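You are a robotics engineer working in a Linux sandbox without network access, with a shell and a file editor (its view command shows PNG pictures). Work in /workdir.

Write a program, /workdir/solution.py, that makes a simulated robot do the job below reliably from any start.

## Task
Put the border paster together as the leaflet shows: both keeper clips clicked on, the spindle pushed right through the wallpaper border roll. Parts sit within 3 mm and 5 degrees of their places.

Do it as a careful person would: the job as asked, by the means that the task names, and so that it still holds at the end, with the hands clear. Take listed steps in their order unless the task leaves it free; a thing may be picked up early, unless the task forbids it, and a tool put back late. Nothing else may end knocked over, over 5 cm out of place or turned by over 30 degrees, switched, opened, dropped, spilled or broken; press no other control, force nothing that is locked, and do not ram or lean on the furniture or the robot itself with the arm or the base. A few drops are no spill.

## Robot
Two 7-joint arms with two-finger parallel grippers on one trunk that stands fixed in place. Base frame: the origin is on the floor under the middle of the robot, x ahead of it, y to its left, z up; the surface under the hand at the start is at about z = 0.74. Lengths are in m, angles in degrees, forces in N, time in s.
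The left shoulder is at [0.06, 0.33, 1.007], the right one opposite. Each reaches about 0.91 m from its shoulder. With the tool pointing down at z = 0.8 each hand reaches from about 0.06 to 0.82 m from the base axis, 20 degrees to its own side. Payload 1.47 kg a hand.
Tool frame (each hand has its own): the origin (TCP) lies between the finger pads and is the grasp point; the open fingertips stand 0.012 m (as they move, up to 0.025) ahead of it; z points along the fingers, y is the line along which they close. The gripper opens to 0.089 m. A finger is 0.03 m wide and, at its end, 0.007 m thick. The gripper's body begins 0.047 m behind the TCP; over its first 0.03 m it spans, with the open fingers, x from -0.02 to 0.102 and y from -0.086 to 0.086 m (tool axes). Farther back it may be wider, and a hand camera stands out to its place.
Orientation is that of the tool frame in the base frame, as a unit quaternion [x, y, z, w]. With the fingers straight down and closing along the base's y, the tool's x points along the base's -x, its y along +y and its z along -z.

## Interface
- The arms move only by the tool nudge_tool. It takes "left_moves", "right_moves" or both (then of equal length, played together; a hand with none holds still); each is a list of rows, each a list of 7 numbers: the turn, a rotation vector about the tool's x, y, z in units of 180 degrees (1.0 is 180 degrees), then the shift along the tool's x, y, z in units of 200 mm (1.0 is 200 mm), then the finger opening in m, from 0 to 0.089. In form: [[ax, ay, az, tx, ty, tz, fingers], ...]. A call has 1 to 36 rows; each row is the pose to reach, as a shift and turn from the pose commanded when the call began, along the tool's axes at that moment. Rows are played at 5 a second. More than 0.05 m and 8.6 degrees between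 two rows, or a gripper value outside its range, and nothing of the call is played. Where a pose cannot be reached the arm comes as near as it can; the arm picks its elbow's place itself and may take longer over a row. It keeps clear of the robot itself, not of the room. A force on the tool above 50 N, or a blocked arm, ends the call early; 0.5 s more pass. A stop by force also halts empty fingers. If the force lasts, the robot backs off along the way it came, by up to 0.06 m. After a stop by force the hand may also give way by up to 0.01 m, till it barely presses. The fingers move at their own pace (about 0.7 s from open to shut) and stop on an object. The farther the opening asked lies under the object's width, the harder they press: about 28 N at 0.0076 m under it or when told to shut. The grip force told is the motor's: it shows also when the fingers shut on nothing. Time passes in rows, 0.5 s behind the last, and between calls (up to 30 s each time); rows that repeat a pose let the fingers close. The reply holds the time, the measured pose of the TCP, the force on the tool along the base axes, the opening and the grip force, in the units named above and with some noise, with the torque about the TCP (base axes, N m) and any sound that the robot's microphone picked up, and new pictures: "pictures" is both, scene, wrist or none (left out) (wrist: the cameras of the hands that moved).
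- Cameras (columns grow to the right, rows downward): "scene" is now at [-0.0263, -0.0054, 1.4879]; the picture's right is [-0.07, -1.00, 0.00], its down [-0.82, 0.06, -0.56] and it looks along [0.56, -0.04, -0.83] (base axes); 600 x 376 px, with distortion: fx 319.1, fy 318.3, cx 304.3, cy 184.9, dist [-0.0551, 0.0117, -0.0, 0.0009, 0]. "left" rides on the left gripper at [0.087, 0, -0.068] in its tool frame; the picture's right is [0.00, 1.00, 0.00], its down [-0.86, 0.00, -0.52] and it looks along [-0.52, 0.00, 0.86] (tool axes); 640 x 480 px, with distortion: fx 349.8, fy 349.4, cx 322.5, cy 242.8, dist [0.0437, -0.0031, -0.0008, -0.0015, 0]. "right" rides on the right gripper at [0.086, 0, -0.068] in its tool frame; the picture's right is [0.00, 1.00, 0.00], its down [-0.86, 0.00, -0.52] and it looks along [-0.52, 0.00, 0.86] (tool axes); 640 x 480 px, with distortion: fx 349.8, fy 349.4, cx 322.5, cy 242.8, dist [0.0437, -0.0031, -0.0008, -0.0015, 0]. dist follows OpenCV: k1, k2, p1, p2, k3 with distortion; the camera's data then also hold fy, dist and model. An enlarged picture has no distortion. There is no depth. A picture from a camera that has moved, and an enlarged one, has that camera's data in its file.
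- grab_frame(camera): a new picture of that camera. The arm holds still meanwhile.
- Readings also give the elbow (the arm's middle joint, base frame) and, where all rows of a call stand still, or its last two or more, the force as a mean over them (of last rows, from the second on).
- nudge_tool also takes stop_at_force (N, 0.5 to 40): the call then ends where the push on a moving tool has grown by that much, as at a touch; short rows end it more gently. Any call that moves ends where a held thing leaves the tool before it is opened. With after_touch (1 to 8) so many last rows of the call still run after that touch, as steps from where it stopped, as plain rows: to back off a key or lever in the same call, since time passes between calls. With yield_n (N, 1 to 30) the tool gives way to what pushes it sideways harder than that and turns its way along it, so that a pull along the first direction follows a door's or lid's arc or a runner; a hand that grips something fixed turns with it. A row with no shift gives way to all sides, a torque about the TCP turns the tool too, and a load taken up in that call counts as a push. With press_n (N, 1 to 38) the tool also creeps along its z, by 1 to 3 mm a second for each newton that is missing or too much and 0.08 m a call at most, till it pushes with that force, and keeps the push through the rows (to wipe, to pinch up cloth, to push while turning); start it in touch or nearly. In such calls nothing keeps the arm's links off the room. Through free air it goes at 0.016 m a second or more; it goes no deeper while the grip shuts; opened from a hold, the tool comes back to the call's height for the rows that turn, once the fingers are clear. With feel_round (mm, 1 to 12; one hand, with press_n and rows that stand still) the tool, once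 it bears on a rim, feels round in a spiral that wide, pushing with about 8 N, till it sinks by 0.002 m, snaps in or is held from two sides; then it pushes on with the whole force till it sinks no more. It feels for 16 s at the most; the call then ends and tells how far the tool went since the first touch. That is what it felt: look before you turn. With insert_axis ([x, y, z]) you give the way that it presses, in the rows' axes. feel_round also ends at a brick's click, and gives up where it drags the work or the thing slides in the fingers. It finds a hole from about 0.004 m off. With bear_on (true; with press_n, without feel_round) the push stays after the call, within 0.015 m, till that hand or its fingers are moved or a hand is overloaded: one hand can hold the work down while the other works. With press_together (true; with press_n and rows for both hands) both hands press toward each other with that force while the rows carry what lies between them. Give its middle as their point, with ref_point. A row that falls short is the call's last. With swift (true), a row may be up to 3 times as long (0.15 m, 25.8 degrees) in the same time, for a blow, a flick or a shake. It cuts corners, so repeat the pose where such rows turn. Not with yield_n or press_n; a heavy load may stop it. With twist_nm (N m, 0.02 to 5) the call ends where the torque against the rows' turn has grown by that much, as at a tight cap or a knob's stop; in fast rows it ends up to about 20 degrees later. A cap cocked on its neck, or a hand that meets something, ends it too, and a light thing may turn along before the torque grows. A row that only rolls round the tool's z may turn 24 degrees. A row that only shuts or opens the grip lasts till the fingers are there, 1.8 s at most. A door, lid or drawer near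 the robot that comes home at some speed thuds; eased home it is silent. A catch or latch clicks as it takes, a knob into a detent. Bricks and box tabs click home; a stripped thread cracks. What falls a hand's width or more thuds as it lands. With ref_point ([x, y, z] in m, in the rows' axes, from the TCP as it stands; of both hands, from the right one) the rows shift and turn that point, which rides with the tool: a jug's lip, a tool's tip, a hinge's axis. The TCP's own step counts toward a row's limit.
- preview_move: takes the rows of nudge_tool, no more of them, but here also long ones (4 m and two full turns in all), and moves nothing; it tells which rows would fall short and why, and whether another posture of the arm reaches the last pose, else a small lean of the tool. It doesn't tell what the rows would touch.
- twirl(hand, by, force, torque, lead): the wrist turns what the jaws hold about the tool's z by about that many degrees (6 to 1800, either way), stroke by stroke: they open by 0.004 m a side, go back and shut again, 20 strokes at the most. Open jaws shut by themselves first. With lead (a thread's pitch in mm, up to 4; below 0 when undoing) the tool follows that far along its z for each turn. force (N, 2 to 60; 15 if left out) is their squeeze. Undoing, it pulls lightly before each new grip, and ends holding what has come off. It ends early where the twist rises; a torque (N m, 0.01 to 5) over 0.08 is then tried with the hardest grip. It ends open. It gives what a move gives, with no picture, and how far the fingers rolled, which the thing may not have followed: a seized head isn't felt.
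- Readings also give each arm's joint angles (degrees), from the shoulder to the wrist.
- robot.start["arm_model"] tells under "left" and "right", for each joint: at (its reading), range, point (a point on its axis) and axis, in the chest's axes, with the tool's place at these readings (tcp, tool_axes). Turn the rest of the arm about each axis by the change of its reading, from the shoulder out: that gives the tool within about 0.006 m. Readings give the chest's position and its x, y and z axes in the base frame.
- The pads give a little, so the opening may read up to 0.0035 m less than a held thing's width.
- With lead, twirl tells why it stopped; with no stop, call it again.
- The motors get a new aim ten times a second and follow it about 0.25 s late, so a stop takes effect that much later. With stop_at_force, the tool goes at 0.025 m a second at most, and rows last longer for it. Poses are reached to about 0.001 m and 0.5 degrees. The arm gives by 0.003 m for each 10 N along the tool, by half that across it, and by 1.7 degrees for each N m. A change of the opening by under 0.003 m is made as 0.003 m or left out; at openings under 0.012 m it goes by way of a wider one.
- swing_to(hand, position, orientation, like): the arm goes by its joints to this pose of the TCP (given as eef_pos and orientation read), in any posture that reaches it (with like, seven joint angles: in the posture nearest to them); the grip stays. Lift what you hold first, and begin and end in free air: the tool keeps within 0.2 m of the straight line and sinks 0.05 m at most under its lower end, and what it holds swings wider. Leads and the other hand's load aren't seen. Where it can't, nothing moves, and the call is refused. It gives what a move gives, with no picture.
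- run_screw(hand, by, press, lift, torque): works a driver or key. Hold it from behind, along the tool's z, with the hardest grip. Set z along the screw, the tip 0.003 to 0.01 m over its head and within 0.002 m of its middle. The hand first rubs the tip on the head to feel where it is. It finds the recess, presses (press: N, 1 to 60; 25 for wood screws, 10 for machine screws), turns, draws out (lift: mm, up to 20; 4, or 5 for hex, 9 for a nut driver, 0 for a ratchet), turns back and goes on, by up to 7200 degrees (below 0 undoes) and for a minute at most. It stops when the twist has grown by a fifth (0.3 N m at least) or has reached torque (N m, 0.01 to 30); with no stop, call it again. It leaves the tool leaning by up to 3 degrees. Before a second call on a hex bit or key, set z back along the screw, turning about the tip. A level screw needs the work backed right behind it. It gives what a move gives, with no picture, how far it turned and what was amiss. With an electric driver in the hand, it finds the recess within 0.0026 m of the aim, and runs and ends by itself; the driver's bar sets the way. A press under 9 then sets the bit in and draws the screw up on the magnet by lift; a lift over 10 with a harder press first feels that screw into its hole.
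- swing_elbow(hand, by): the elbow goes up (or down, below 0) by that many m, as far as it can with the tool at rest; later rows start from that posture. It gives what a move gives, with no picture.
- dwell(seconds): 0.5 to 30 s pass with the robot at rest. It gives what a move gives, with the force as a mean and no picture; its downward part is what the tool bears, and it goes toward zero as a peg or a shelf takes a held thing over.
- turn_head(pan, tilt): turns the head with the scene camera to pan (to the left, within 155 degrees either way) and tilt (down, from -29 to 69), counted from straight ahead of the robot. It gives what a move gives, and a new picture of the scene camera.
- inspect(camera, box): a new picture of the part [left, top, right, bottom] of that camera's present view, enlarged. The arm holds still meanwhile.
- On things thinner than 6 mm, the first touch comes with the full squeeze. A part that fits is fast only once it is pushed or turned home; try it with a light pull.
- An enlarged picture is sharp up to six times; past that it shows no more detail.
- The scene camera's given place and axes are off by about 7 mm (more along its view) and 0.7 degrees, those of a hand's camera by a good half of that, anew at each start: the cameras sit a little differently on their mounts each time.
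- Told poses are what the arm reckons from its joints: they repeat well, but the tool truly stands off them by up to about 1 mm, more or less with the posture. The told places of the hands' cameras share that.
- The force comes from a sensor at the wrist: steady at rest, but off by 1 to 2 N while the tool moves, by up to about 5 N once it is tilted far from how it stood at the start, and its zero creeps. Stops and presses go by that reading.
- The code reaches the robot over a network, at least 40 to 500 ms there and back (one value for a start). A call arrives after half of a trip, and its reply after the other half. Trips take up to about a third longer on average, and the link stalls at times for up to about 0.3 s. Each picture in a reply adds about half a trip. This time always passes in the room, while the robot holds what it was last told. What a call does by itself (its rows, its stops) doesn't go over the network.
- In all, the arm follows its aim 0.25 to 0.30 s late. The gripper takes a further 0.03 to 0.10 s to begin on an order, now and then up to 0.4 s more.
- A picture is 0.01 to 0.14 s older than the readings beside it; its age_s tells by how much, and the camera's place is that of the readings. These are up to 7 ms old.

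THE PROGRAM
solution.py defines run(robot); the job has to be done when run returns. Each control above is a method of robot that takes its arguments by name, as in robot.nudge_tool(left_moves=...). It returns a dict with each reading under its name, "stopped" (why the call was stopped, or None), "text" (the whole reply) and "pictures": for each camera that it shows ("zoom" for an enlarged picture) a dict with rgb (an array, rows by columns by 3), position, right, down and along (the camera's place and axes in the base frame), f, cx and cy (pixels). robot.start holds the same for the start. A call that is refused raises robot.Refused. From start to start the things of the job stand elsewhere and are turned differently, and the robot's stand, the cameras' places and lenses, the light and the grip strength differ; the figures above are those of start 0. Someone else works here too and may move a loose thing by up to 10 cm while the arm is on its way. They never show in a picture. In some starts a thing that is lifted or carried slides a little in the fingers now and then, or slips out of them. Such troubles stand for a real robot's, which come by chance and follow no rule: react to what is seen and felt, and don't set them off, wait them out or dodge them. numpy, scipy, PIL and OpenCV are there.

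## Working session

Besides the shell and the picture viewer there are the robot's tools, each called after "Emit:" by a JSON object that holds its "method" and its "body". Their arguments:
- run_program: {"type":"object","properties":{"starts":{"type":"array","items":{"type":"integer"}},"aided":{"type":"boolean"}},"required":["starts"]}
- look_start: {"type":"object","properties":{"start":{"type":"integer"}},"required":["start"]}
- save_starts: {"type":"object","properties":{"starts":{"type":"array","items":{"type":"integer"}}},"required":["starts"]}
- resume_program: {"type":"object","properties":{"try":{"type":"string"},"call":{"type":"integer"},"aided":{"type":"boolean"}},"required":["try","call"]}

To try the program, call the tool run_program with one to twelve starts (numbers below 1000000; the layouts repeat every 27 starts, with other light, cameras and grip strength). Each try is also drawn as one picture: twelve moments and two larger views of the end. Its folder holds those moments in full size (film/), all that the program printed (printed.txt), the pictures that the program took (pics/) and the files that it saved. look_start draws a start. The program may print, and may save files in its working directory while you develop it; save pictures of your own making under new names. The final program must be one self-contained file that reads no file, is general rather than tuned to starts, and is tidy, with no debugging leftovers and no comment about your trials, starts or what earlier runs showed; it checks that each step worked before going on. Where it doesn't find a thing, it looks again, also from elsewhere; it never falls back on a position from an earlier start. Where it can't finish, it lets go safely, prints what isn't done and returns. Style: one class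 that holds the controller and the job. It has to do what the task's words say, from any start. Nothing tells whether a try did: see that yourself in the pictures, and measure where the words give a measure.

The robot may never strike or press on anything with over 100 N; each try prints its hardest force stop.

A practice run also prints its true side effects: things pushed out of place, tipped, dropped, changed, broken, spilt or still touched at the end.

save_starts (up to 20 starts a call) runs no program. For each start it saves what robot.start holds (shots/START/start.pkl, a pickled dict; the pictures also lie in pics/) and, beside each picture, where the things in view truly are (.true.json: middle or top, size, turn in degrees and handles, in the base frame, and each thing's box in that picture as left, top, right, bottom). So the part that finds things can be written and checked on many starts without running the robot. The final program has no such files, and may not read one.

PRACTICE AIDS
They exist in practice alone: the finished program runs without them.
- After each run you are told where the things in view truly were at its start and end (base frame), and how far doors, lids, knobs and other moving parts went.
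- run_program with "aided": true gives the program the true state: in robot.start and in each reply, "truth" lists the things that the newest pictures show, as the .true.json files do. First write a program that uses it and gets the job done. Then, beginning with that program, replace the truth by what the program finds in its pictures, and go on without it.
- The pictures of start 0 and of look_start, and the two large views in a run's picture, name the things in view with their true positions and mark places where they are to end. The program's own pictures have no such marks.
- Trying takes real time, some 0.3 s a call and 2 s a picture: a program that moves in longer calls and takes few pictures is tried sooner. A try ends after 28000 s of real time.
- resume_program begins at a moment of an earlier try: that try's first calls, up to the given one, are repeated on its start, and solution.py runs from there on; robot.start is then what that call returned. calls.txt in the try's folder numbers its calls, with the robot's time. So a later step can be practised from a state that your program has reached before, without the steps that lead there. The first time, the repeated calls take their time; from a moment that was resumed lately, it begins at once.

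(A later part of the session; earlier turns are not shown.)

View /workdir/tmp/v.png

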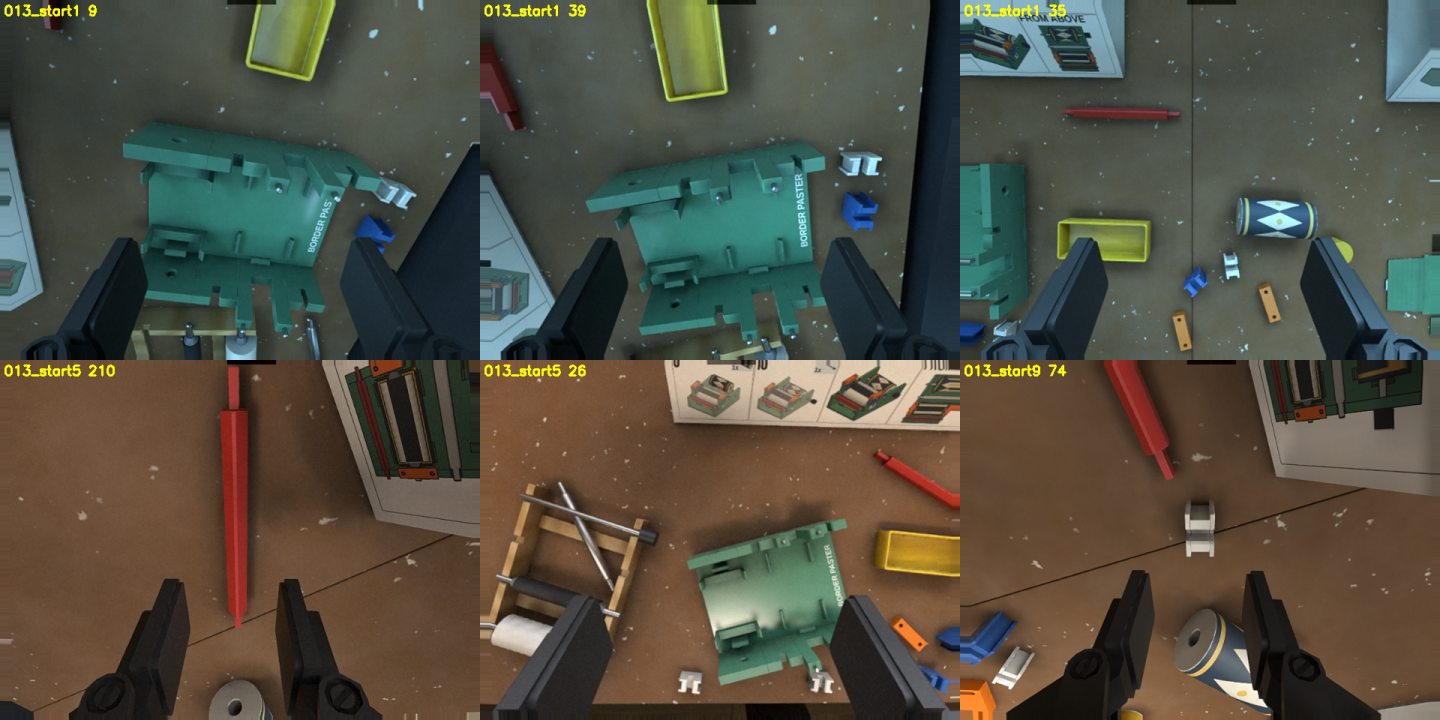

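```bash
cd /workdir && wc -l dev/*.py && cat dev/p1_geom.py dev/p2_models.py
```

```text
    73 dev/ba.py
    37 dev/ba2.py
    45 dev/dims.py
    29 dev/dry.py
   108 dev/hooks.py
    18 dev/lib.py
     6 dev/lst.py
    30 dev/mini.py
    16 dev/mont.py
    16 dev/off.py
   171 dev/p1_geom.py
   134 dev/p2_models.py
   181 dev/p3_vision.py
   231 dev/p4_arm.py
   207 dev/p5_find.py
   733 dev/p6_job.py
    34 dev/rect.py
    31 dev/rv.py
    11 dev/show.py
    10 dev/sub.py
    74 dev/surv.py
    21 dev/t1.py
     9 dev/t10.py
    40 dev/t11.py
    20 dev/t12.py
     7 dev/t2.py
     9 dev/t3.py
    25 dev/t4.py
    12 dev/t5.py
    13 dev/t6.py
    29 dev/t7.py
    25 dev/t8.py
    32 dev/t9.py
    11 dev/truth.py
     3 dev/x1.py
  2451 total
"""Assembles the border paster as its leaflet shows.

Every part is a small solid model. Parts are found by colour and measured by
fitting the model's edges to pictures of the hand cameras. Just above its place
a carried part and the frame are measured in the same picture, and the part is
then lowered under force watch.

Poses are 4x4 matrices in metres; the models are written down in millimetres.
"""
import itertools
from types import SimpleNamespace

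import cv2
import numpy as np
from scipy.optimize import least_squares
from scipy.spatial import ConvexHull, cKDTree
from scipy.spatial.transform import Rotation

MM = 0.001
DEG = np.pi / 180
HANDS = ("left", "right")


# ---------------------------------------------------------------- poses

def shift(x=0.0, y=0.0, z=0.0):
    pose = np.eye(4)
    pose[:3, 3] = x, y, z
    return pose


def twist(vector):
    """The pose of a rotation vector followed by a shift (six numbers)."""
    pose = shift(*vector[3:])
    pose[:3, :3] = cv2.Rodrigues(np.array(vector[:3], float))[0]
    return pose


def untwist(pose):
    return np.r_[Rotation.from_matrix(pose[:3, :3]).as_rotvec(), pose[:3, 3]]


def turn(axis, degrees):
    return twist(np.eye(6)["xyz".index(axis)] * degrees * DEG)


def inverse(pose):
    return np.linalg.inv(pose)


def apply(pose, points):
    return np.asarray(points) @ pose[:3, :3].T + pose[:3, 3]


def unit(vectors):
    return vectors / (np.linalg.norm(vectors, axis=-1, keepdims=True) + 1e-12)


def heading(vector):
    return np.arctan2(vector[1], vector[0]) / DEG


def angle(first, second):
    return np.arccos(np.clip(unit(first) @ unit(second), -1, 1)) / DEG


def at(pose, point):
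    """The pose's axes, set at another point."""
    moved = pose.copy()
    moved[:3, 3] = point
    return moved


# ---------------------------------------------------------------- solid models

def box(xs, ys, zs):
    return np.array(list(itertools.product(xs, ys, zs)), float)


def bar(xs, profile):
    """A convex (y, z) profile drawn out along x."""
    return np.array([(x, y, z) for x in xs for y, z in profile], float)


def mirrored(solids, axis, middle=0.0):
    copies = [solid.copy() for solid in solids]
    for solid in copies:
        solid[:, axis] = 2 * middle - solid[:, axis]
    return solids + copies


def lathe(profile, rings=(), pose=np.eye(4)):
    """A turned piece: (x, radius) steps, and (x, radius) rings that show as edges."""
    return SimpleNamespace(profile=np.array(profile) * MM, rings=np.array(rings).reshape(-1, 2) * MM, pose=pose)


def both_ends(half):
    return [(-x, r) for x, r in half[::-1]] + list(half)


def circle(x, radius, count):
    phase = np.arange(count) * 2 * np.pi / count
    return np.c_[np.full(count, x), radius * np.cos(phase), radius * np.sin(phase)]


def along(start, end, step):
    count = max(1, int(np.linalg.norm(end - start) / step))
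    return start + np.outer((np.arange(count) + 0.5) / count, end - start)


def depth_in(shape, points):
    """How far each point lies inside the model (below zero: outside)."""
    heights = points @ shape.planes[:, :3].T + shape.planes[:, 3]
    return -np.maximum.reduceat(heights, shape.firsts, axis=1).min(axis=1)


def sharp_edges(hull, step):
    """Yields points on the hull's edges with their direction and the two faces' normals."""
    for face, neighbours in enumerate(hull.neighbors):
        for other in neighbours[neighbours > face]:
            first, second = hull.equations[face, :3], hull.equations[other, :3]
            if first @ second < 0.94:
                start, end = hull.points[np.intersect1d(hull.simplices[face], hull.simplices[other])]
                for point in along(start, end, step):
                    yield point, unit(end - start), first, second


def skin_points(hull, step):
    points = []
    for a, b, c in hull.points[hull.simplices]:
        count = int(max(np.linalg.norm(b - a), np.linalg.norm(c - a), np.linalg.norm(c - b)) / step) + 1
        u, v = np.mgrid[:count + 1, :count + 1].reshape(2, -1) / count
        points.append((a + np.outer(u, b - a) + np.outer(v, c - a))[u + v <= 1.0001])
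    return np.vstack(points)


def model(blocks=(), lathes=(), step=2.0):
    """A union of convex blocks and turned pieces, with what sight and planning need of it."""
    step *= MM
    hulls = [ConvexHull(block * MM) for block in blocks]
    edges = [edge for hull in hulls for edge in sharp_edges(hull, step)]
    for piece in lathes:
        for (x0, r0), (x1, r1) in zip(piece.profile, piece.profile[1:]):
            if x1 > x0:
                hulls.append(ConvexHull(apply(piece.pose, np.vstack([circle(x0, r0, 16), circle(x1, r1, 16)]))))
    planes = [np.unique(hull.equations.round(7), axis=0) for hull in hulls]
    shape = SimpleNamespace(solids=[hull.points for hull in hulls], planes=np.vstack(planes), lathes=lathes, step=step,
                            firsts=np.cumsum([0] + [len(rows) for rows in planes[:-1]]))
    points, ways = [], []
    if edges:
        point, way, first, second = map(np.array, zip(*edges))
        free = np.ones(len(point), bool)
        for a, b in ((first, second), (second, first)):
            on_face = unit(a * np.sum(a * b, axis=1, keepdims=True) - b)
            free &= depth_in(shape, point + (0.1 * a + 0.2 * on_face) * MM) < 0
        points.append(point[free])
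        ways.append(way[free])
    for piece in lathes:
        for x, radius in piece.rings:
            ring = circle(x, radius, max(12, int(2 * np.pi * radius / step)))
            points.append(apply(piece.pose, ring))
            ways.append(unit(np.cross([1, 0, 0], ring)) @ piece.pose[:3, :3].T)
    shape.edge_points, shape.edge_ways = np.vstack(points), np.vstack(ways)
    skin = np.vstack([skin_points(hull, 2 * MM if step < 4 * MM else step) for hull in hulls])
    shape.skin = skin[np.unique((skin / (3 * MM)).round(), axis=0, return_index=True)[1]]
    shape.corners = np.vstack(shape.solids)
    shape.bounds = np.array([[shape.corners.min(axis=0), shape.corners.max(axis=0)]])
    shape.radius = np.linalg.norm(shape.corners, axis=1).max()
    return shape


# The frame's axes: x across to the spindle knob's side, y to the back, z up from the table.
WALL_X, TOWER_Y, WIPER_Y, ROD_Y, ROLL_Y = 78.0, -34.9, -82.8, 16.2, 68.0
FLOOR_Z, SLOT_Z, POST_Z, WIPER_Z, ROD_Z, HOLE_Z = 7.0, 35.1, 93.1, 45.1, 55.5, 45.0
REST_NOTCHES = (-95.0, -25.0, 35.0, 95.0)
REST_AXLE_Z = 32.0
# Thinner shafts are bright steel. Their flanks mirror the table, so they are drawn as thin as they look.
STEEL_RADIUS = 6.0


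def upright(xs, front, back, foot, top, bevel_front=0.0, bevel_back=0.0):
    return bar(xs, [(front, foot), (back, foot), (back, top - bevel_back), (back - bevel_back, top),
                    (front + bevel_front, top), (front, top - bevel_front)])


def frame_model():
    xs, low, high, end = (72.05, 83.9), 65.2, 71.1, 104.8
    side = [upright(xs, -end, WIPER_Y - 3, 0, low, 0, 1.5),
            upright(xs, WIPER_Y - 3, WIPER_Y + 3, 0, WIPER_Z),
            upright(xs, WIPER_Y + 3, TOWER_Y - 27.9, 0, low, 1.5),
            upright(xs, TOWER_Y - 27.9, TOWER_Y - 12.55, 0, POST_Z, 0, 1.5),
            upright(xs, TOWER_Y - 12.55, TOWER_Y + 12.55, 0, SLOT_Z),
            upright(xs, TOWER_Y + 12.55, TOWER_Y + 27.9, 0, POST_Z, 1.5),
            upright(xs, TOWER_Y + 27.9, ROD_Y - 4.5, 0, high, 0, 1.2),
            upright(xs, ROD_Y - 4.5, ROD_Y + 4.5, 0, ROD_Z),
            upright(xs, ROD_Y + 4.5, end, 0, high, 1.2),
            box((36.1, 47.9), (ROLL_Y - 28, ROLL_Y + 28), (FLOOR_Z, 17.3)),
            upright((ROLL_Y - 12, ROLL_Y + 12), 54.5, 58.4, FLOOR_Z, 33, 3)[:, [1, 0, 2]],
            upright((TOWER_Y - 12, TOWER_Y + 12), 66, 71.1, FLOOR_Z, 14.1, 2.7)[:, [1, 0, 2]]]
    side += mirrored([upright((36.1, 47.9), ROLL_Y + 28, ROLL_Y + 32.8, FLOOR_Z, 45.4, 2.8)], 1, ROLL_Y)
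    side += mirrored([upright((30, 59.9), TOWER_Y + 28.6, TOWER_Y + 33.7, FLOOR_Z, 14.1, 2.6)], 1, TOWER_Y)
    pins = [lathe([(0, 2.5), (8.7, 2.5), (9.9, 1.5)], [(9.9, 1.5)], shift(x * MM, y * MM, POST_Z * MM) @ turn("y", -90))
            for x in (-WALL_X, WALL_X) for y in (TOWER_Y - 20.5, TOWER_Y + 20.5)]
    mouths = lathe([], [(xs[1], 6.5), (-xs[0], 6.5)], shift(0, ROLL_Y * MM, HOLE_Z * MM))
    return model(mirrored(side, 0) + [box((-xs[0], xs[0]), (-end, end), (0, FLOOR_Z))], pins + [mouths], 3.0)


def block_model(height):
    top, foot, seat = height / 2 - 0.2, 0.2 - height / 2, height / 2 - 11
    half = [upright((-6.5, 6.5), 4.45, 11.9, foot, top, 1.3)]
    half += mirrored([upright((6.5, 9.35), 4.45, 15.85, foot, top, 1.3)], 0)
    return model(mirrored(half, 1) + [box((-9.35, 9.35), (-4.45, 4.45), (foot, seat))], step=1.0)


def trough_model():
    zs = (-16.4, 16.4)
    long_wall = np.array([(side * x, y, z) for side in (-1, 1) for x, y in ((65.2, 25.2), (62.7, 27.7)) for z in zs])
    return model(mirrored([long_wall], 1) + mirrored([box((62.6, 65.2), (-25.2, 25.2), zs)], 0)
                 + [box((-62.6, 62.6), (-25.2, 25.2), (zs[0], -14))])


def roller_model(radius):
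    half = [(60, radius), (60, 9.5), (68, 5), (68, 3.1), (91, 3.1)]
    return model(lathes=[lathe(both_ends(half), both_ends([(60, radius), (68, 5), (91, 3.1)]))])


def rest_model():
    ends = [-114.8] + [y + side for y in REST_NOTCHES for side in (-4.6, 4.6)] + [114.8]
    rail = [box((73, 82.9), ys, (0, 27.8 if index % 2 else 35.7)) for index, ys in enumerate(zip(ends, ends[1:]))]
    return model(mirrored(rail, 0) + mirrored([box((-73, 73), (55.2, 74.9), (0, 5.8))], 1), step=3.0)


def clip_model():
    holes = [lathe([], [(x, 3.0) for x in (-5.8, 5.8)], shift(y=y * MM) @ turn("y", -90)) for y in (-20.5, 20.5)]
    return model([box((-8.92, 8.92), (-27.85, 27.85), (-5.8, 5.8))], holes, 1.0)


def wiper_model():
    blade = [(-7, -9.8), (7, -9.8), (7, 1.8), (1, 9.8), (-1, 9.8), (-7, 1.8)]
    return model([bar((-70.5, 70.5), blade)] + mirrored([box((70.5, 88.7), (-2.4, 2.4), (-9.8, 1.8))], 0))


def turned_model(profile, rings, pose=np.eye(4)):
    return model(lathes=[lathe(profile, rings, pose)])


def pinch(axis, width, depth, x=0.0, y=0.0, z=0.0):
    """A way to hold a thing: the axis to close along, and how far the fingertips go past a point of it."""
    return SimpleNamespace(axis="xyz".index(axis), width=width * MM, depth=depth * MM, point=np.array([x, y, z]) * MM)


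def kind(shape, colour, count=1, pinches=(), slide=0.0, lead=0.0, axle_heights=(), two_way=True):
    """A sort of thing. Those with axle heights are round about x; two-way ones may be turned end for end.

    slide is how far a grip may lie off its point, lead how far above its place a part first meets the frame.
    """
    return SimpleNamespace(shape=shape, colour=colour, count=count, pinches=pinches, slide=slide * MM,
                           lead=lead * MM, axle_heights=np.array(axle_heights) * MM, round=bool(axle_heights),
                           twins=[turn("z", 0), turn("z", 180)][:1 + two_way])


def make_kinds():
    rod = both_ends([(69, 5.2), (71, 4), (71, 3.1), (89, 3.1)])
    spindle = [(-101, 1.5), (-96, 3.1), (79, 3.1), (79, 11), (100, 11), (101, 10)]
    roll_rings = both_ends([(41, 26.5), (46, 26.5), (53, 26.5), (53, 8)])
    kinds = {
        "leaflet": kind(model([apply(turn("x", -30), box((-212, 212), (0, 3), (0, 305)))], step=6.0),
                        "printed", two_way=False),
        "frame": kind(frame_model(), "green", two_way=False,
                      pinches=[pinch("x", 11.9, 8, x, 60, 64) for x in (-WALL_X, WALL_X)]),
        "rest": kind(rest_model(), "wood", two_way=False),
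        "trough": kind(trough_model(), "yellow", 1, [pinch("y", 55.4, 4), pinch("z", 32.8, 4)], 30, 8),
        "paste roller": kind(roller_model(21.8), "pale", 1, [pinch("y", 43.6, 6)], 20, 14,
                             (21.8, REST_AXLE_Z)),
        "roll": kind(turned_model([(-53, 26.5), (53, 26.5)], roll_rings), "printed", 1,
                     [pinch("y", 53, 8)], 10, 8, (26.5,)),
        "press roller": kind(roller_model(12), "dark", 1, [pinch("y", 24, 8)], 20, 14, (12, REST_AXLE_Z)),
        "wiper": kind(wiper_model(), "red", 1, [pinch("y", 14, 3, z=-4), pinch("z", 19.6, 4)], 30, 20),
        "pot": kind(turned_model([(-15, 20), (15, 20)], [(-15, 20), (15, 20)], turn("y", -90)), "yellow"),
        "spindle": kind(turned_model(spindle, [(-101, 1.5), (-96, 3.1), (79, 11), (101, 10)]), "grey", 1,
                        [pinch("y", 22, 6, x=96.5), pinch("y", 7.8, 4, x=10)], 0, 0, (7, REST_AXLE_Z), False),
        "rod": kind(turned_model(rod, both_ends([(71, 4), (89, 3.1)])), "grey", 1, [pinch("y", 13.8, 4.5)],
                    40, 16, (10, REST_AXLE_Z)),
        "clip": kind(clip_model(), "orange", 2, [pinch("x", 17.8, 3.5), pinch("z", 11.6, 5)], 8, 10),
        "blue block": kind(block_model(33.5), "blue", 2,
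                           [pinch("x", 18.7, 1), pinch("y", 31.7, 4), pinch("z", 33.1, 4)], 0, 35),
        "white block": kind(block_model(24), "pale", 2,
                            [pinch("x", 18.7, 4), pinch("y", 31.7, 4), pinch("z", 23.6, 4)], 0, 59)}
    for name, sort in kinds.items():
        sort.name = name
    return kinds


def make_steps():
    """The leaflet's steps: each part's name and its place in the frame."""
    def single(name, y, z, x=0.0):
        return [(name, shift(x * MM, y * MM, z * MM))]

    def pair(name, z):
        return single(name, TOWER_Y, z, -WALL_X) + single(name, TOWER_Y, z, WALL_X)

    return (single("trough", TOWER_Y, 24) + pair("white block", 47.7) + single("paste roller", TOWER_Y, 52)
            + pair("blue block", 76.6) + single("press roller", TOWER_Y, 85.7) + pair("clip", 100)
            + single("wiper", WIPER_Y, 55.8) + single("rod", ROD_Y, 60) + single("roll", ROLL_Y, 44)
            + single("spindle", ROLL_Y, HOLE_Z, 5))
```

```bash
cd /workdir && cat dev/p3_vision.py dev/p5_find.py
```

```text
# ---------------------------------------------------------------- pictures

SHARP, ROUGH = 4, 18


def make_view(picture, pose, doubt):
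    """A picture without distortion, the pose of its camera, and by how many pixels that may mislead."""
    lens = np.array([[picture["f"], 0, picture["cx"]], [0, picture.get("fy", picture["f"]), picture["cy"]], [0, 0, 1]])
    rgb = np.ascontiguousarray(picture["rgb"])
    source = cv2.initUndistortRectifyMap(lens, np.array(picture.get("dist", [0] * 5), float), None, lens,
                                         rgb.shape[1::-1], cv2.CV_32FC2)[0]
    valid = np.all((source > 3) & (source < np.array(rgb.shape[1::-1]) - 4), axis=2)
    rgb = cv2.remap(rgb, source, None, cv2.INTER_CUBIC, borderMode=cv2.BORDER_REPLICATE)
    return SimpleNamespace(rgb=rgb, valid=valid, lens=lens, pose=pose, screens=[], layers={}, doubt=doubt)


def told_pose(picture):
    pose = shift(*picture["position"])
    pose[:3, :3] = Rotation.from_matrix(np.array([picture[key] for key in ("right", "down", "along")]).T).as_matrix()
    return pose


def project(view, points):
    """Pixels and depths of points."""
    local = (np.atleast_2d(points) - view.pose[:3, 3]) @ view.pose[:3, :3]
    depth = np.maximum(local[:, 2], 5 * MM)
    return local[:, :2] / depth[:, None] * view.lens.diagonal()[:2] + view.lens[:2, 2], depth


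def rays(view, pixels):
    flat = (np.atleast_2d(pixels) - view.lens[:2, 2]) / view.lens.diagonal()[:2]
    return unit(np.c_[flat, np.ones(len(flat))]) @ view.pose[:3, :3].T


def on_level(view, pixels, height):
    ray = rays(view, pixels)
    return view.pose[:3, 3] + ray * (height - view.pose[2, 3]) / np.minimum(ray[:, 2:], -0.05)


def in_picture(view, points):
    column, row = np.clip(project(view, points)[0], 0, np.array(view.valid.shape[::-1]) - 1).round().astype(int).T
    return view.valid[row, column]


def hidden(eye, points, shape, pose, margin=-0.15 * MM):
    """Which of the points the model hides from the eye."""
    local = inverse(pose)
    points, eye = apply(local, points), apply(local, eye)
    sight = unit(eye - points)
    near = np.linalg.norm(np.cross(sight, points), axis=1) < shape.radius + 5 * MM
    result = np.zeros(len(points), bool)
    if near.any():
        planes = shape.planes.astype(np.float32)
        height = points[near].astype(np.float32) @ planes[:, :3].T + planes[:, 3] - np.float32(margin)
        rate = (eye - points[near]).astype(np.float32) @ planes[:, :3].T
        rate[np.abs(rate) < 1e-9] = 1e-9
        crossing = -height / rate
        enter = np.maximum.reduceat(np.where(rate < 0, crossing, 0), shape.firsts, axis=1)
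        leave = np.minimum.reduceat(np.where(rate > 0, crossing, 1), shape.firsts, axis=1)
        result[near] = (np.maximum(enter, 0) < np.minimum(leave, 1)).any(axis=1)
    return result


def seen_edges(view, shape, pose, screens=()):
    """Points on the edges and outlines that the view should show, their directions, and how vague they are."""
    eye = view.pose[:3, 3]
    points, ways, haze = [shape.edge_points], [shape.edge_ways], [0.0] * len(shape.edge_points)
    for piece in shape.lathes:
        local = apply(inverse(pose @ piece.pose), eye)
        for (x0, r0), (x1, r1) in zip(piece.profile, piece.profile[1:]):
            if x1 - x0 < 3 * MM:
                continue
            cosine = (r0 + (r1 - r0) / (x1 - x0) * (local[0] - x0)) / np.hypot(*local[1:])
            for side in (-1, 1) if abs(cosine) < 1 else ():
                phase = np.arctan2(local[2], local[1]) + side * np.arccos(cosine)
                ends = apply(piece.pose, [(x, r * np.cos(phase), r * np.sin(phase)) for x, r in ((x0, r0), (x1, r1))])
                points.append(along(*ends, shape.step))
                ways.append(np.tile(unit(ends[1] - ends[0]), (len(points[-1]), 1)))
                haze += [0.22 * r0 if r0 < STEEL_RADIUS * MM else 0.0] * len(points[-1])
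    points, ways = apply(pose, np.vstack(points)), np.vstack(ways) @ pose[:3, :3].T
    keep = in_picture(view, points)
    keep &= np.linalg.norm(np.cross(unit(points - eye), ways), axis=1) > 0.2
    keep[keep] = ~hidden(eye, points[keep], shape, pose)
    for other, other_pose in list(screens) + view.screens:
        keep[keep] = ~hidden(eye, points[keep], other, other_pose, 0.3 * MM)
    return points[keep], ways[keep], np.array(haze)[keep]


def softened(view, blur):
    """The picture as lightness and two colour channels, blurred."""
    if blur not in view.layers:
        lab = cv2.cvtColor(view.rgb.astype(np.float32) / 255, cv2.COLOR_RGB2Lab)
        view.layers[blur] = cv2.GaussianBlur(lab * np.float32([1, 1.3, 1.3]), (0, 0), blur)
    return view.layers[blur]


def edge_matches(view, points, ways, haze, reach):
    """Looks across each edge for the nearest clear step in the picture."""
    pixels, depth = project(view, points)
    tangent = unit(project(view, points + ways * 0.1 * MM)[0] - pixels)
    normal = tangent[:, ::-1] * [1, -1]
    size = np.median(depth) / view.lens[0, 0]
    spans = np.maximum(2.5, np.hypot(reach, 1.5 * haze) / size)
    span = spans.max()
    stride = 2 ** max(0, int(np.ceil(np.log2(span / 7))))
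    offsets = np.arange(-int(span / stride) - 2, int(span / stride) + 3) * stride
    image = softened(view, 0.6 * stride)
    profile = 0
    for aside in (-1.5, 0, 1.5):
        spots = pixels[:, None] + normal[:, None] * offsets[:, None] + tangent[:, None] * aside * stride
        profile = profile + cv2.remap(image, spots.astype(np.float32), None, cv2.INTER_LINEAR,
                                      borderMode=cv2.BORDER_REPLICATE) / 3
    slope = np.linalg.norm(profile[:, 2:] - profile[:, :-2], axis=2)
    before, middle, after = slope[:, :-2], slope[:, 1:-1], slope[:, 2:]
    place = offsets[2:-2] + stride * np.clip(0.5 * (before - after) / np.minimum(before - 2 * middle + after, -1e-6), -1, 1)
    merit = np.where((middle >= before) & (middle >= after), middle ** 2 / (middle ** 2 + 36), 0)
    best = np.argmax(merit * np.exp(-(place / spans[:, None]) ** 2), axis=1)
    rows = np.arange(len(points))
    found = pixels + normal * place[rows, best, None]
    # The edge found lies in a plane through the eye; a point's miss is its distance from that plane.
    across = unit(np.cross(rays(view, found), rays(view, found + tangent)))
    return SimpleNamespace(points=points, across=across, eye=np.tile(view.pose[:3, 3], (len(points), 1)),
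                           weight=merit[rows, best], noise=np.hypot(np.hypot(0.12 * MM, 0.35 * size), haze))


def gather_matches(views, shape, pose, reach, screens=()):
    matches = []
    for view in views:
        points, ways, haze = seen_edges(view, shape, pose, screens)
        if len(points):
            matches.append(edge_matches(view, points, ways, haze, reach))
    if not matches:
        return None
    return SimpleNamespace(**{key: np.concatenate([getattr(match, key) for match in matches])
                              for key in vars(matches[0])})


def fit_edges(views, shape, pose, spread, reach, screens=(), axes=None, change=np.zeros(6)):
    """Fits a model's pose to pictures.

    spread tells how far the pose may be off: turns about and shifts along axes
    (those of the base, at the model, if none are given). The result's share is
    the part of the model's visible edges that the pictures bear out.
    """
    axes = shift(*pose[:3, 3]) if axes is None else axes
    body = inverse(axes) @ pose
    prior = 1 / np.asarray(spread, float) ** 2
    reaches = [reach * 0.6 ** step for step in range(9) if reach * 0.6 ** step > 0.6 * MM] + [0.6 * MM] * 2
    for reach in reaches:
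        pose = axes @ twist(change) @ body
        match = gather_matches(views, shape, pose, reach, screens)
        if match is None or len(match.points) < 10:
            return SimpleNamespace(pose=pose, share=0.0, count=0, doubt=np.asarray(spread))
        points = apply(inverse(axes @ twist(change)), match.points)
        across, eye = match.across @ axes[:3, :3], apply(inverse(axes), match.eye)
        for width in (0.8, 0.6, 0.4, 0.3):
            moved = apply(twist(change), points)
            miss = np.sum((moved - eye) * across, axis=1)
            scale = np.maximum(match.noise * 1.5, reach * width)
            # Neighbouring points err together, so each counts for a fraction only.
            weight = 0.1 * match.weight / (1 + (miss / scale) ** 2) ** 2 / scale ** 2
            slopes = np.c_[np.cross(moved - change[3:], across), across]
            normal = slopes.T @ (slopes * weight[:, None]) + np.diag(prior)
            change = change - np.linalg.solve(normal, slopes.T @ (weight * miss) + prior * change)
    share = np.mean((np.abs(miss) < 2.5 * match.noise) & (match.weight > 0.15))
    return SimpleNamespace(pose=axes @ twist(change) @ body, share=share, count=len(miss),
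                           doubt=np.sqrt(np.linalg.inv(normal).diagonal()))


def best_fit(views, shape, pose, spread, reach, screens, nudges, axes=None):
    """The best of fits begun at the pose and beside it, as one edge is easily taken for the next."""
    best = fit_edges(views, shape, pose, spread, reach, screens, axes)
    for nudge, side in itertools.product(nudges, (1, -1)):
        if best.share > 0.93:
            break
        fit = fit_edges(views, shape, pose, spread, reach, screens, axes, side * np.array(nudge) * ([DEG] * 3 + [MM] * 3))
        if fit.share > best.share + 0.015 and fit.count > 0.7 * best.count:
            best = fit
    return best


# ---------------------------------------------------------------- finding things

def ramp(values, zero, one):
    return np.clip((values - zero) / (one - zero), 0, 1)


def colour_map(view, colour):
    """How surely each pixel has a colour. Hues and lightness are taken relative to the brown table."""
    if "colours" not in view.layers:
        logs = np.log(cv2.GaussianBlur(view.rgb, (0, 0), 0.7).astype(np.float32) + 6)
        tones = np.dstack([logs[..., 1], logs[..., 0] - logs[..., 1], logs[..., 2] - logs[..., 1]])
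        brown = (np.abs(tones[..., 1] - 0.32) < 0.12) & (np.abs(tones[..., 1] + tones[..., 2]) < 0.12)
        table = np.median(tones[brown], axis=0) if brown.mean() > 0.03 else (np.median(tones[..., 0]), 0.29, -0.32)
        light, red, blue = np.moveaxis(tones - np.float32(table), 2, 0)
        cool, lime = (blue - red) / 2, -(red + blue)
        grey = ramp(cool, 0.08, 0.16) * ramp(np.abs(lime), 0.24, 0.14) * ramp(blue, 0.52, 0.42)
        warm, orange = ramp(blue, -0.1, -0.25), ramp(red + 0.25 * blue, -0.1, -0.04)
        sheen = ramp(light, 0.3, 0.45) * ramp(np.abs(lime), 0.12, 0.06) * ramp(cool, 0.15, 0.08)
        view.layers["colours"] = {
            "green": ramp(lime, 0.1, 0.22) * ramp(red, -0.25, -0.35) * ramp(blue, -0.25, -0.15),
            "blue": ramp(blue, 0.42, 0.52),
            "red": ramp(red, 0.15, 0.3) * ramp(blue, -0.35, -0.2),
            "orange": np.maximum(warm * orange, sheen),
            "yellow": warm * ramp(lime, 0.2, 0.35) * (1 - orange),
            "wood": ramp(lime + 0.15 * light, 0.07, 0.15) * ramp(lime, 0.45, 0.35) * ramp(cool, 0.16, 0.1),
            "grey": grey,
            "pale": grey * ramp(light, -0.4, -0.1),
            "dark": grey * ramp(light, 0.7, 0.4),
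            "printed": np.maximum(ramp(np.hypot(red, blue), 0.09, 0.17), ramp(light, 0.5, 0.7))}
    return view.layers["colours"][colour]


def outlines(view, shape, pose):
    """The model's convex pieces as polygons of pixels."""
    pixels, depth = project(view, apply(pose, shape.corners))
    cuts = np.cumsum([len(solid) for solid in shape.solids])[:-1]
    return [np.clip(piece, -2000, 2600) for piece, far in zip(np.split(pixels, cuts), np.split(depth, cuts))
            if far.max() > 10 * MM]


def painted(polygons, size, corner=(0, 0), scale=1.0):
    mask = np.zeros(size, np.uint8)
    for polygon in polygons:
        cv2.fillConvexPoly(mask, cv2.convexHull(((polygon - corner) * scale * 8).astype(np.int32)), 1, shift=3)
    return mask


def grown(mask, by):
    return cv2.dilate(mask, cv2.getStructuringElement(cv2.MORPH_ELLIPSE, (2 * int(by) + 1,) * 2))


def unexplained(view, things):
    """The pixels that neither the fingers nor the known things account for."""
    size = view.valid.shape
    free = view.valid.copy()
    for shape, pose in view.screens:
        free &= grown(painted(outlines(view, shape, pose), size), view.doubt) == 0
    for thing in things:
        covered = grown(painted(outlines(view, thing.kind.shape, thing.pose), size), 1 + view.doubt // 5) > 0
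        free &= ~(covered & (colour_map(view, thing.kind.colour) > 0.3))
    return free


def screens_of(things):
    return [(thing.kind.shape, thing.pose) for thing in things]


def share_shown(view, shape, pose, things):
    """The part of a thing that lies in the picture with nothing before it."""
    points = apply(pose, shape.skin[::len(shape.skin) // 150 + 1])
    shown = in_picture(view, points)
    for other, other_pose in screens_of(things) + view.screens:
        if shown.any():
            shown[shown] = ~hidden(view.pose[:3, 3], points[shown], other, other_pose)
    return shown.mean()


def likeness(view, kind, pose, free):
    """How well the thing's colour fills its outline with bare table round it, and how much of it is judged."""
    inside = painted(outlines(view, kind.shape, pose), free.shape)
    width = np.clip(5 * MM * view.lens[0, 0] / project(view, pose[:3, 3])[1][0], 3, 12)
    band, inside = (grown(inside, width) > grown(inside, 1)) & (free | ~view.valid), inside > 0
    if (inside & free).sum() < 30 or band.sum() < 30:
        return 0.0, 0.0
    colour = colour_map(view, kind.colour)
    around = 0.6 * colour_map(view, "printed")
    if kind.name != "leaflet":
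        around = np.maximum(around, np.maximum(colour, colour_map(view, "grey")))
    return colour[inside & free].mean() - around[band].mean(), free[inside].mean()


def resting(kind, table, any_side):
    """The ways a thing may lie, as poses over the base's origin."""
    if kind.round:
        return [shift(z=table + height) for height in kind.axle_heights]
    sides = [np.eye(4)]
    if any_side and len(kind.pinches) > 1 and kind.name != "frame":
        sides += [turn("x", 90), turn("y", 90), turn("x", 180)]
    return [raised(side, table - apply(side, kind.shape.corners)[:, 2].min()) for side in sides]


def settle(views, kind, pose, table, things, reach=5 * MM, thorough=True):
    """Fits a loose thing to pictures. One that nearly lies flat on the table is taken to do so."""
    tilt, height = 2.5 * DEG, 5 * MM
    axis = np.argmax(np.abs(pose[2, :3]))
    up = pose[:3, axis] * np.sign(pose[2, axis])
    flat = at(twist(np.r_[np.cross(up, [0, 0, 1]), 0, 0, 0]) @ pose, pose[:3, 3])
    sink = apply(flat, kind.shape.corners)[:, 2].min() - table
    if not kind.round and up[2] > 0.998 and abs(sink) < 5 * MM:
        pose, tilt, height = raised(flat, -sink), 0.05 * DEG * views[0].doubt, 0.25 * MM * views[0].doubt
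    spread = [tilt, tilt, 8 * DEG, 8 * MM, 8 * MM, height]
    nudges = [(0, 0, 0, 4, 0, 0), (0, 0, 0, 0, 4, 0)] if thorough and kind.shape.radius < 0.11 else []
    return best_fit(views, kind.shape, pose, spread, reach, screens_of(things), nudges)


def merit(view, kind, fit, free, least_shown=0.0):
    """How well a picture bears out a fit; below zero it does not."""
    contrast, judged = likeness(view, kind, fit.pose, free)
    if fit.count < 40 or judged < 0.3 or in_picture(view, apply(fit.pose, kind.shape.skin[::10])).mean() < least_shown:
        return -1.0
    return min(contrast - 0.2, fit.share - 0.35, (contrast + fit.share) / 2 - 0.55) + 0.05 * fit.share


def can_lie(kind, pose, table, things):
    """Whether a thing could lie so: borne by something, and not inside anything."""
    points = apply(pose, kind.shape.skin[::len(kind.shape.skin) // 600 + 1])
    depths = [depth_in(thing.kind.shape, apply(inverse(thing.pose), points)) for thing in things
              if np.linalg.norm((thing.pose - pose)[:3, 3]) < kind.shape.radius + thing.kind.shape.radius]
    foot = points[:, 2].min() - table
    return (foot > -12 * MM and all(np.sum(depth > 3 * MM) < 3 for depth in depths)
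            and (foot < 16 * MM or any(depth.max() > -4 * MM for depth in depths)))


def best_shift(view, kind, pose, evidence, scale, window):
    """Slides the thing's outline over a window of the picture. Returns the best score and the pose there."""
    polygons = outlines(view, kind.shape, pose)
    if not polygons:
        return -1.0, pose
    corners = np.vstack(polygons)
    corner = np.floor(np.maximum(corners.min(axis=0), -150) * scale) - 5
    size = (np.minimum(corners.max(axis=0), 790) * scale - corner + 6).astype(int)
    if size.min() < 1:
        return -1.0, pose
    inside = painted(polygons, size[::-1], corner / scale, scale)
    band = grown(inside, 3) - inside
    template = inside / max(inside.sum(), 1) - band / max(band.sum(), 1)
    margin = int(window * scale) + 1
    crop = cv2.warpAffine(evidence, np.c_[np.eye(2), margin - corner], tuple(size + 2 * margin), flags=cv2.INTER_NEAREST)
    _, score, _, spot = cv2.minMaxLoc(cv2.matchTemplate(crop, template.astype(np.float32), cv2.TM_CCORR))
    pixel = project(view, pose[:3, 3])[0] + (np.array(spot) - margin) / scale
    return score, at(pose, on_level(view, pixel, pose[2, 3])[0])


def find(view, kind, table, things, any_side=False):
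    """Searches a picture for a thing by its colour and outline, then by its edges. Returns its fit or None."""
    free = unexplained(view, things)
    colour = colour_map(view, kind.colour)
    solid = cv2.erode(((colour > 0.5) & free).astype(np.uint8), np.ones((3, 3)))
    large = kind.shape.radius > 0.11
    cell = (320 if large else 160) // (1 + (view.pose[2, 3] > table + 0.6))
    step = 10 if kind.shape.radius > 0.06 else 20
    guesses = []
    for top, left in itertools.product(range(0, 480, cell), range(0, 640, cell)):
        rows, columns = np.nonzero(solid[top:top + cell, left:left + cell])
        if len(rows) < 20:
            continue
        pixel = np.array([left + columns.mean(), top + rows.mean()])
        spot = on_level(view, pixel, table)[0]
        distance = np.linalg.norm(spot - view.pose[:3, 3])
        if spot[0] > 1.15 or abs(spot[1]) > 0.75:
            continue
        scale = min(1.0, distance / view.lens[0, 0] / ((4 if large else 2) * MM))
        evidence = cv2.resize((colour - 0.5) * free, None, fx=scale, fy=scale, interpolation=cv2.INTER_AREA)
        for lie in resting(kind, table, any_side):
            spot = on_level(view, pixel, lie[2, 3])[0]
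            half_turn = len(kind.twins) > 1 and abs(lie[2, 2]) > 0.5
            for yaw in range(0, 180 if half_turn else 360, step):
                score, pose = best_shift(view, kind, at(turn("z", yaw) @ lie, spot), evidence, scale, 0.65 * cell)
                guesses.append((score, pose, evidence, scale))
    tried, best = [], None
    for score, pose, evidence, scale in sorted(guesses, key=lambda guess: -guess[0]):
        if score < 0.2 or len(tried) >= (10 if any_side else 5):
            break
        if any(np.linalg.norm((pose - other)[:3, 3]) < 0.015 and gap_between(at(pose, other[:3, 3]), other) < 0.05
               for other in tried):
            continue
        tried.append(pose)
        for spread in (step / 2, step / 4):
            score, pose = max((best_shift(view, kind, at(turn("z", yaw) @ pose, pose[:3, 3]), evidence, scale, 25)
                               for yaw in (-spread, 0, spread)), key=lambda found: found[0])
        if score > 0.25:
            fit = settle([view], kind, pose, table, things, 12 * MM if large else 5 * MM, False)
            fit.merit = merit(view, kind, fit, free, 0.15 if kind.name == "leaflet" else 0.75)
            if fit.merit > (best.merit if best else 0) and can_lie(kind, fit.pose, table, things):
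                best = fit
    return best


def fit_held(view, kind, grip, things):
    """Fits a held thing. The pads leave it free only to slide and to swing in their plane."""
    pose = view.tool @ grip
    axes = view.tool @ shift(z=0.01)
    spread = [0.3 * DEG, 4 * DEG, 0.3 * DEG, 4 * MM, 0.3 * MM, 2 * MM]
    nudges = [(0, 0, 0, 4, 0, 0), (0, 0, 0, 0, 0, 4), (0, 6, 0, 0, 0, 0), (0, 0, 0, 8, 0, 0), (0, 12, 0, 0, 0, 0)]
    return best_fit([view], kind.shape, pose, spread, 3 * MM, screens_of(things), nudges, axes)
```

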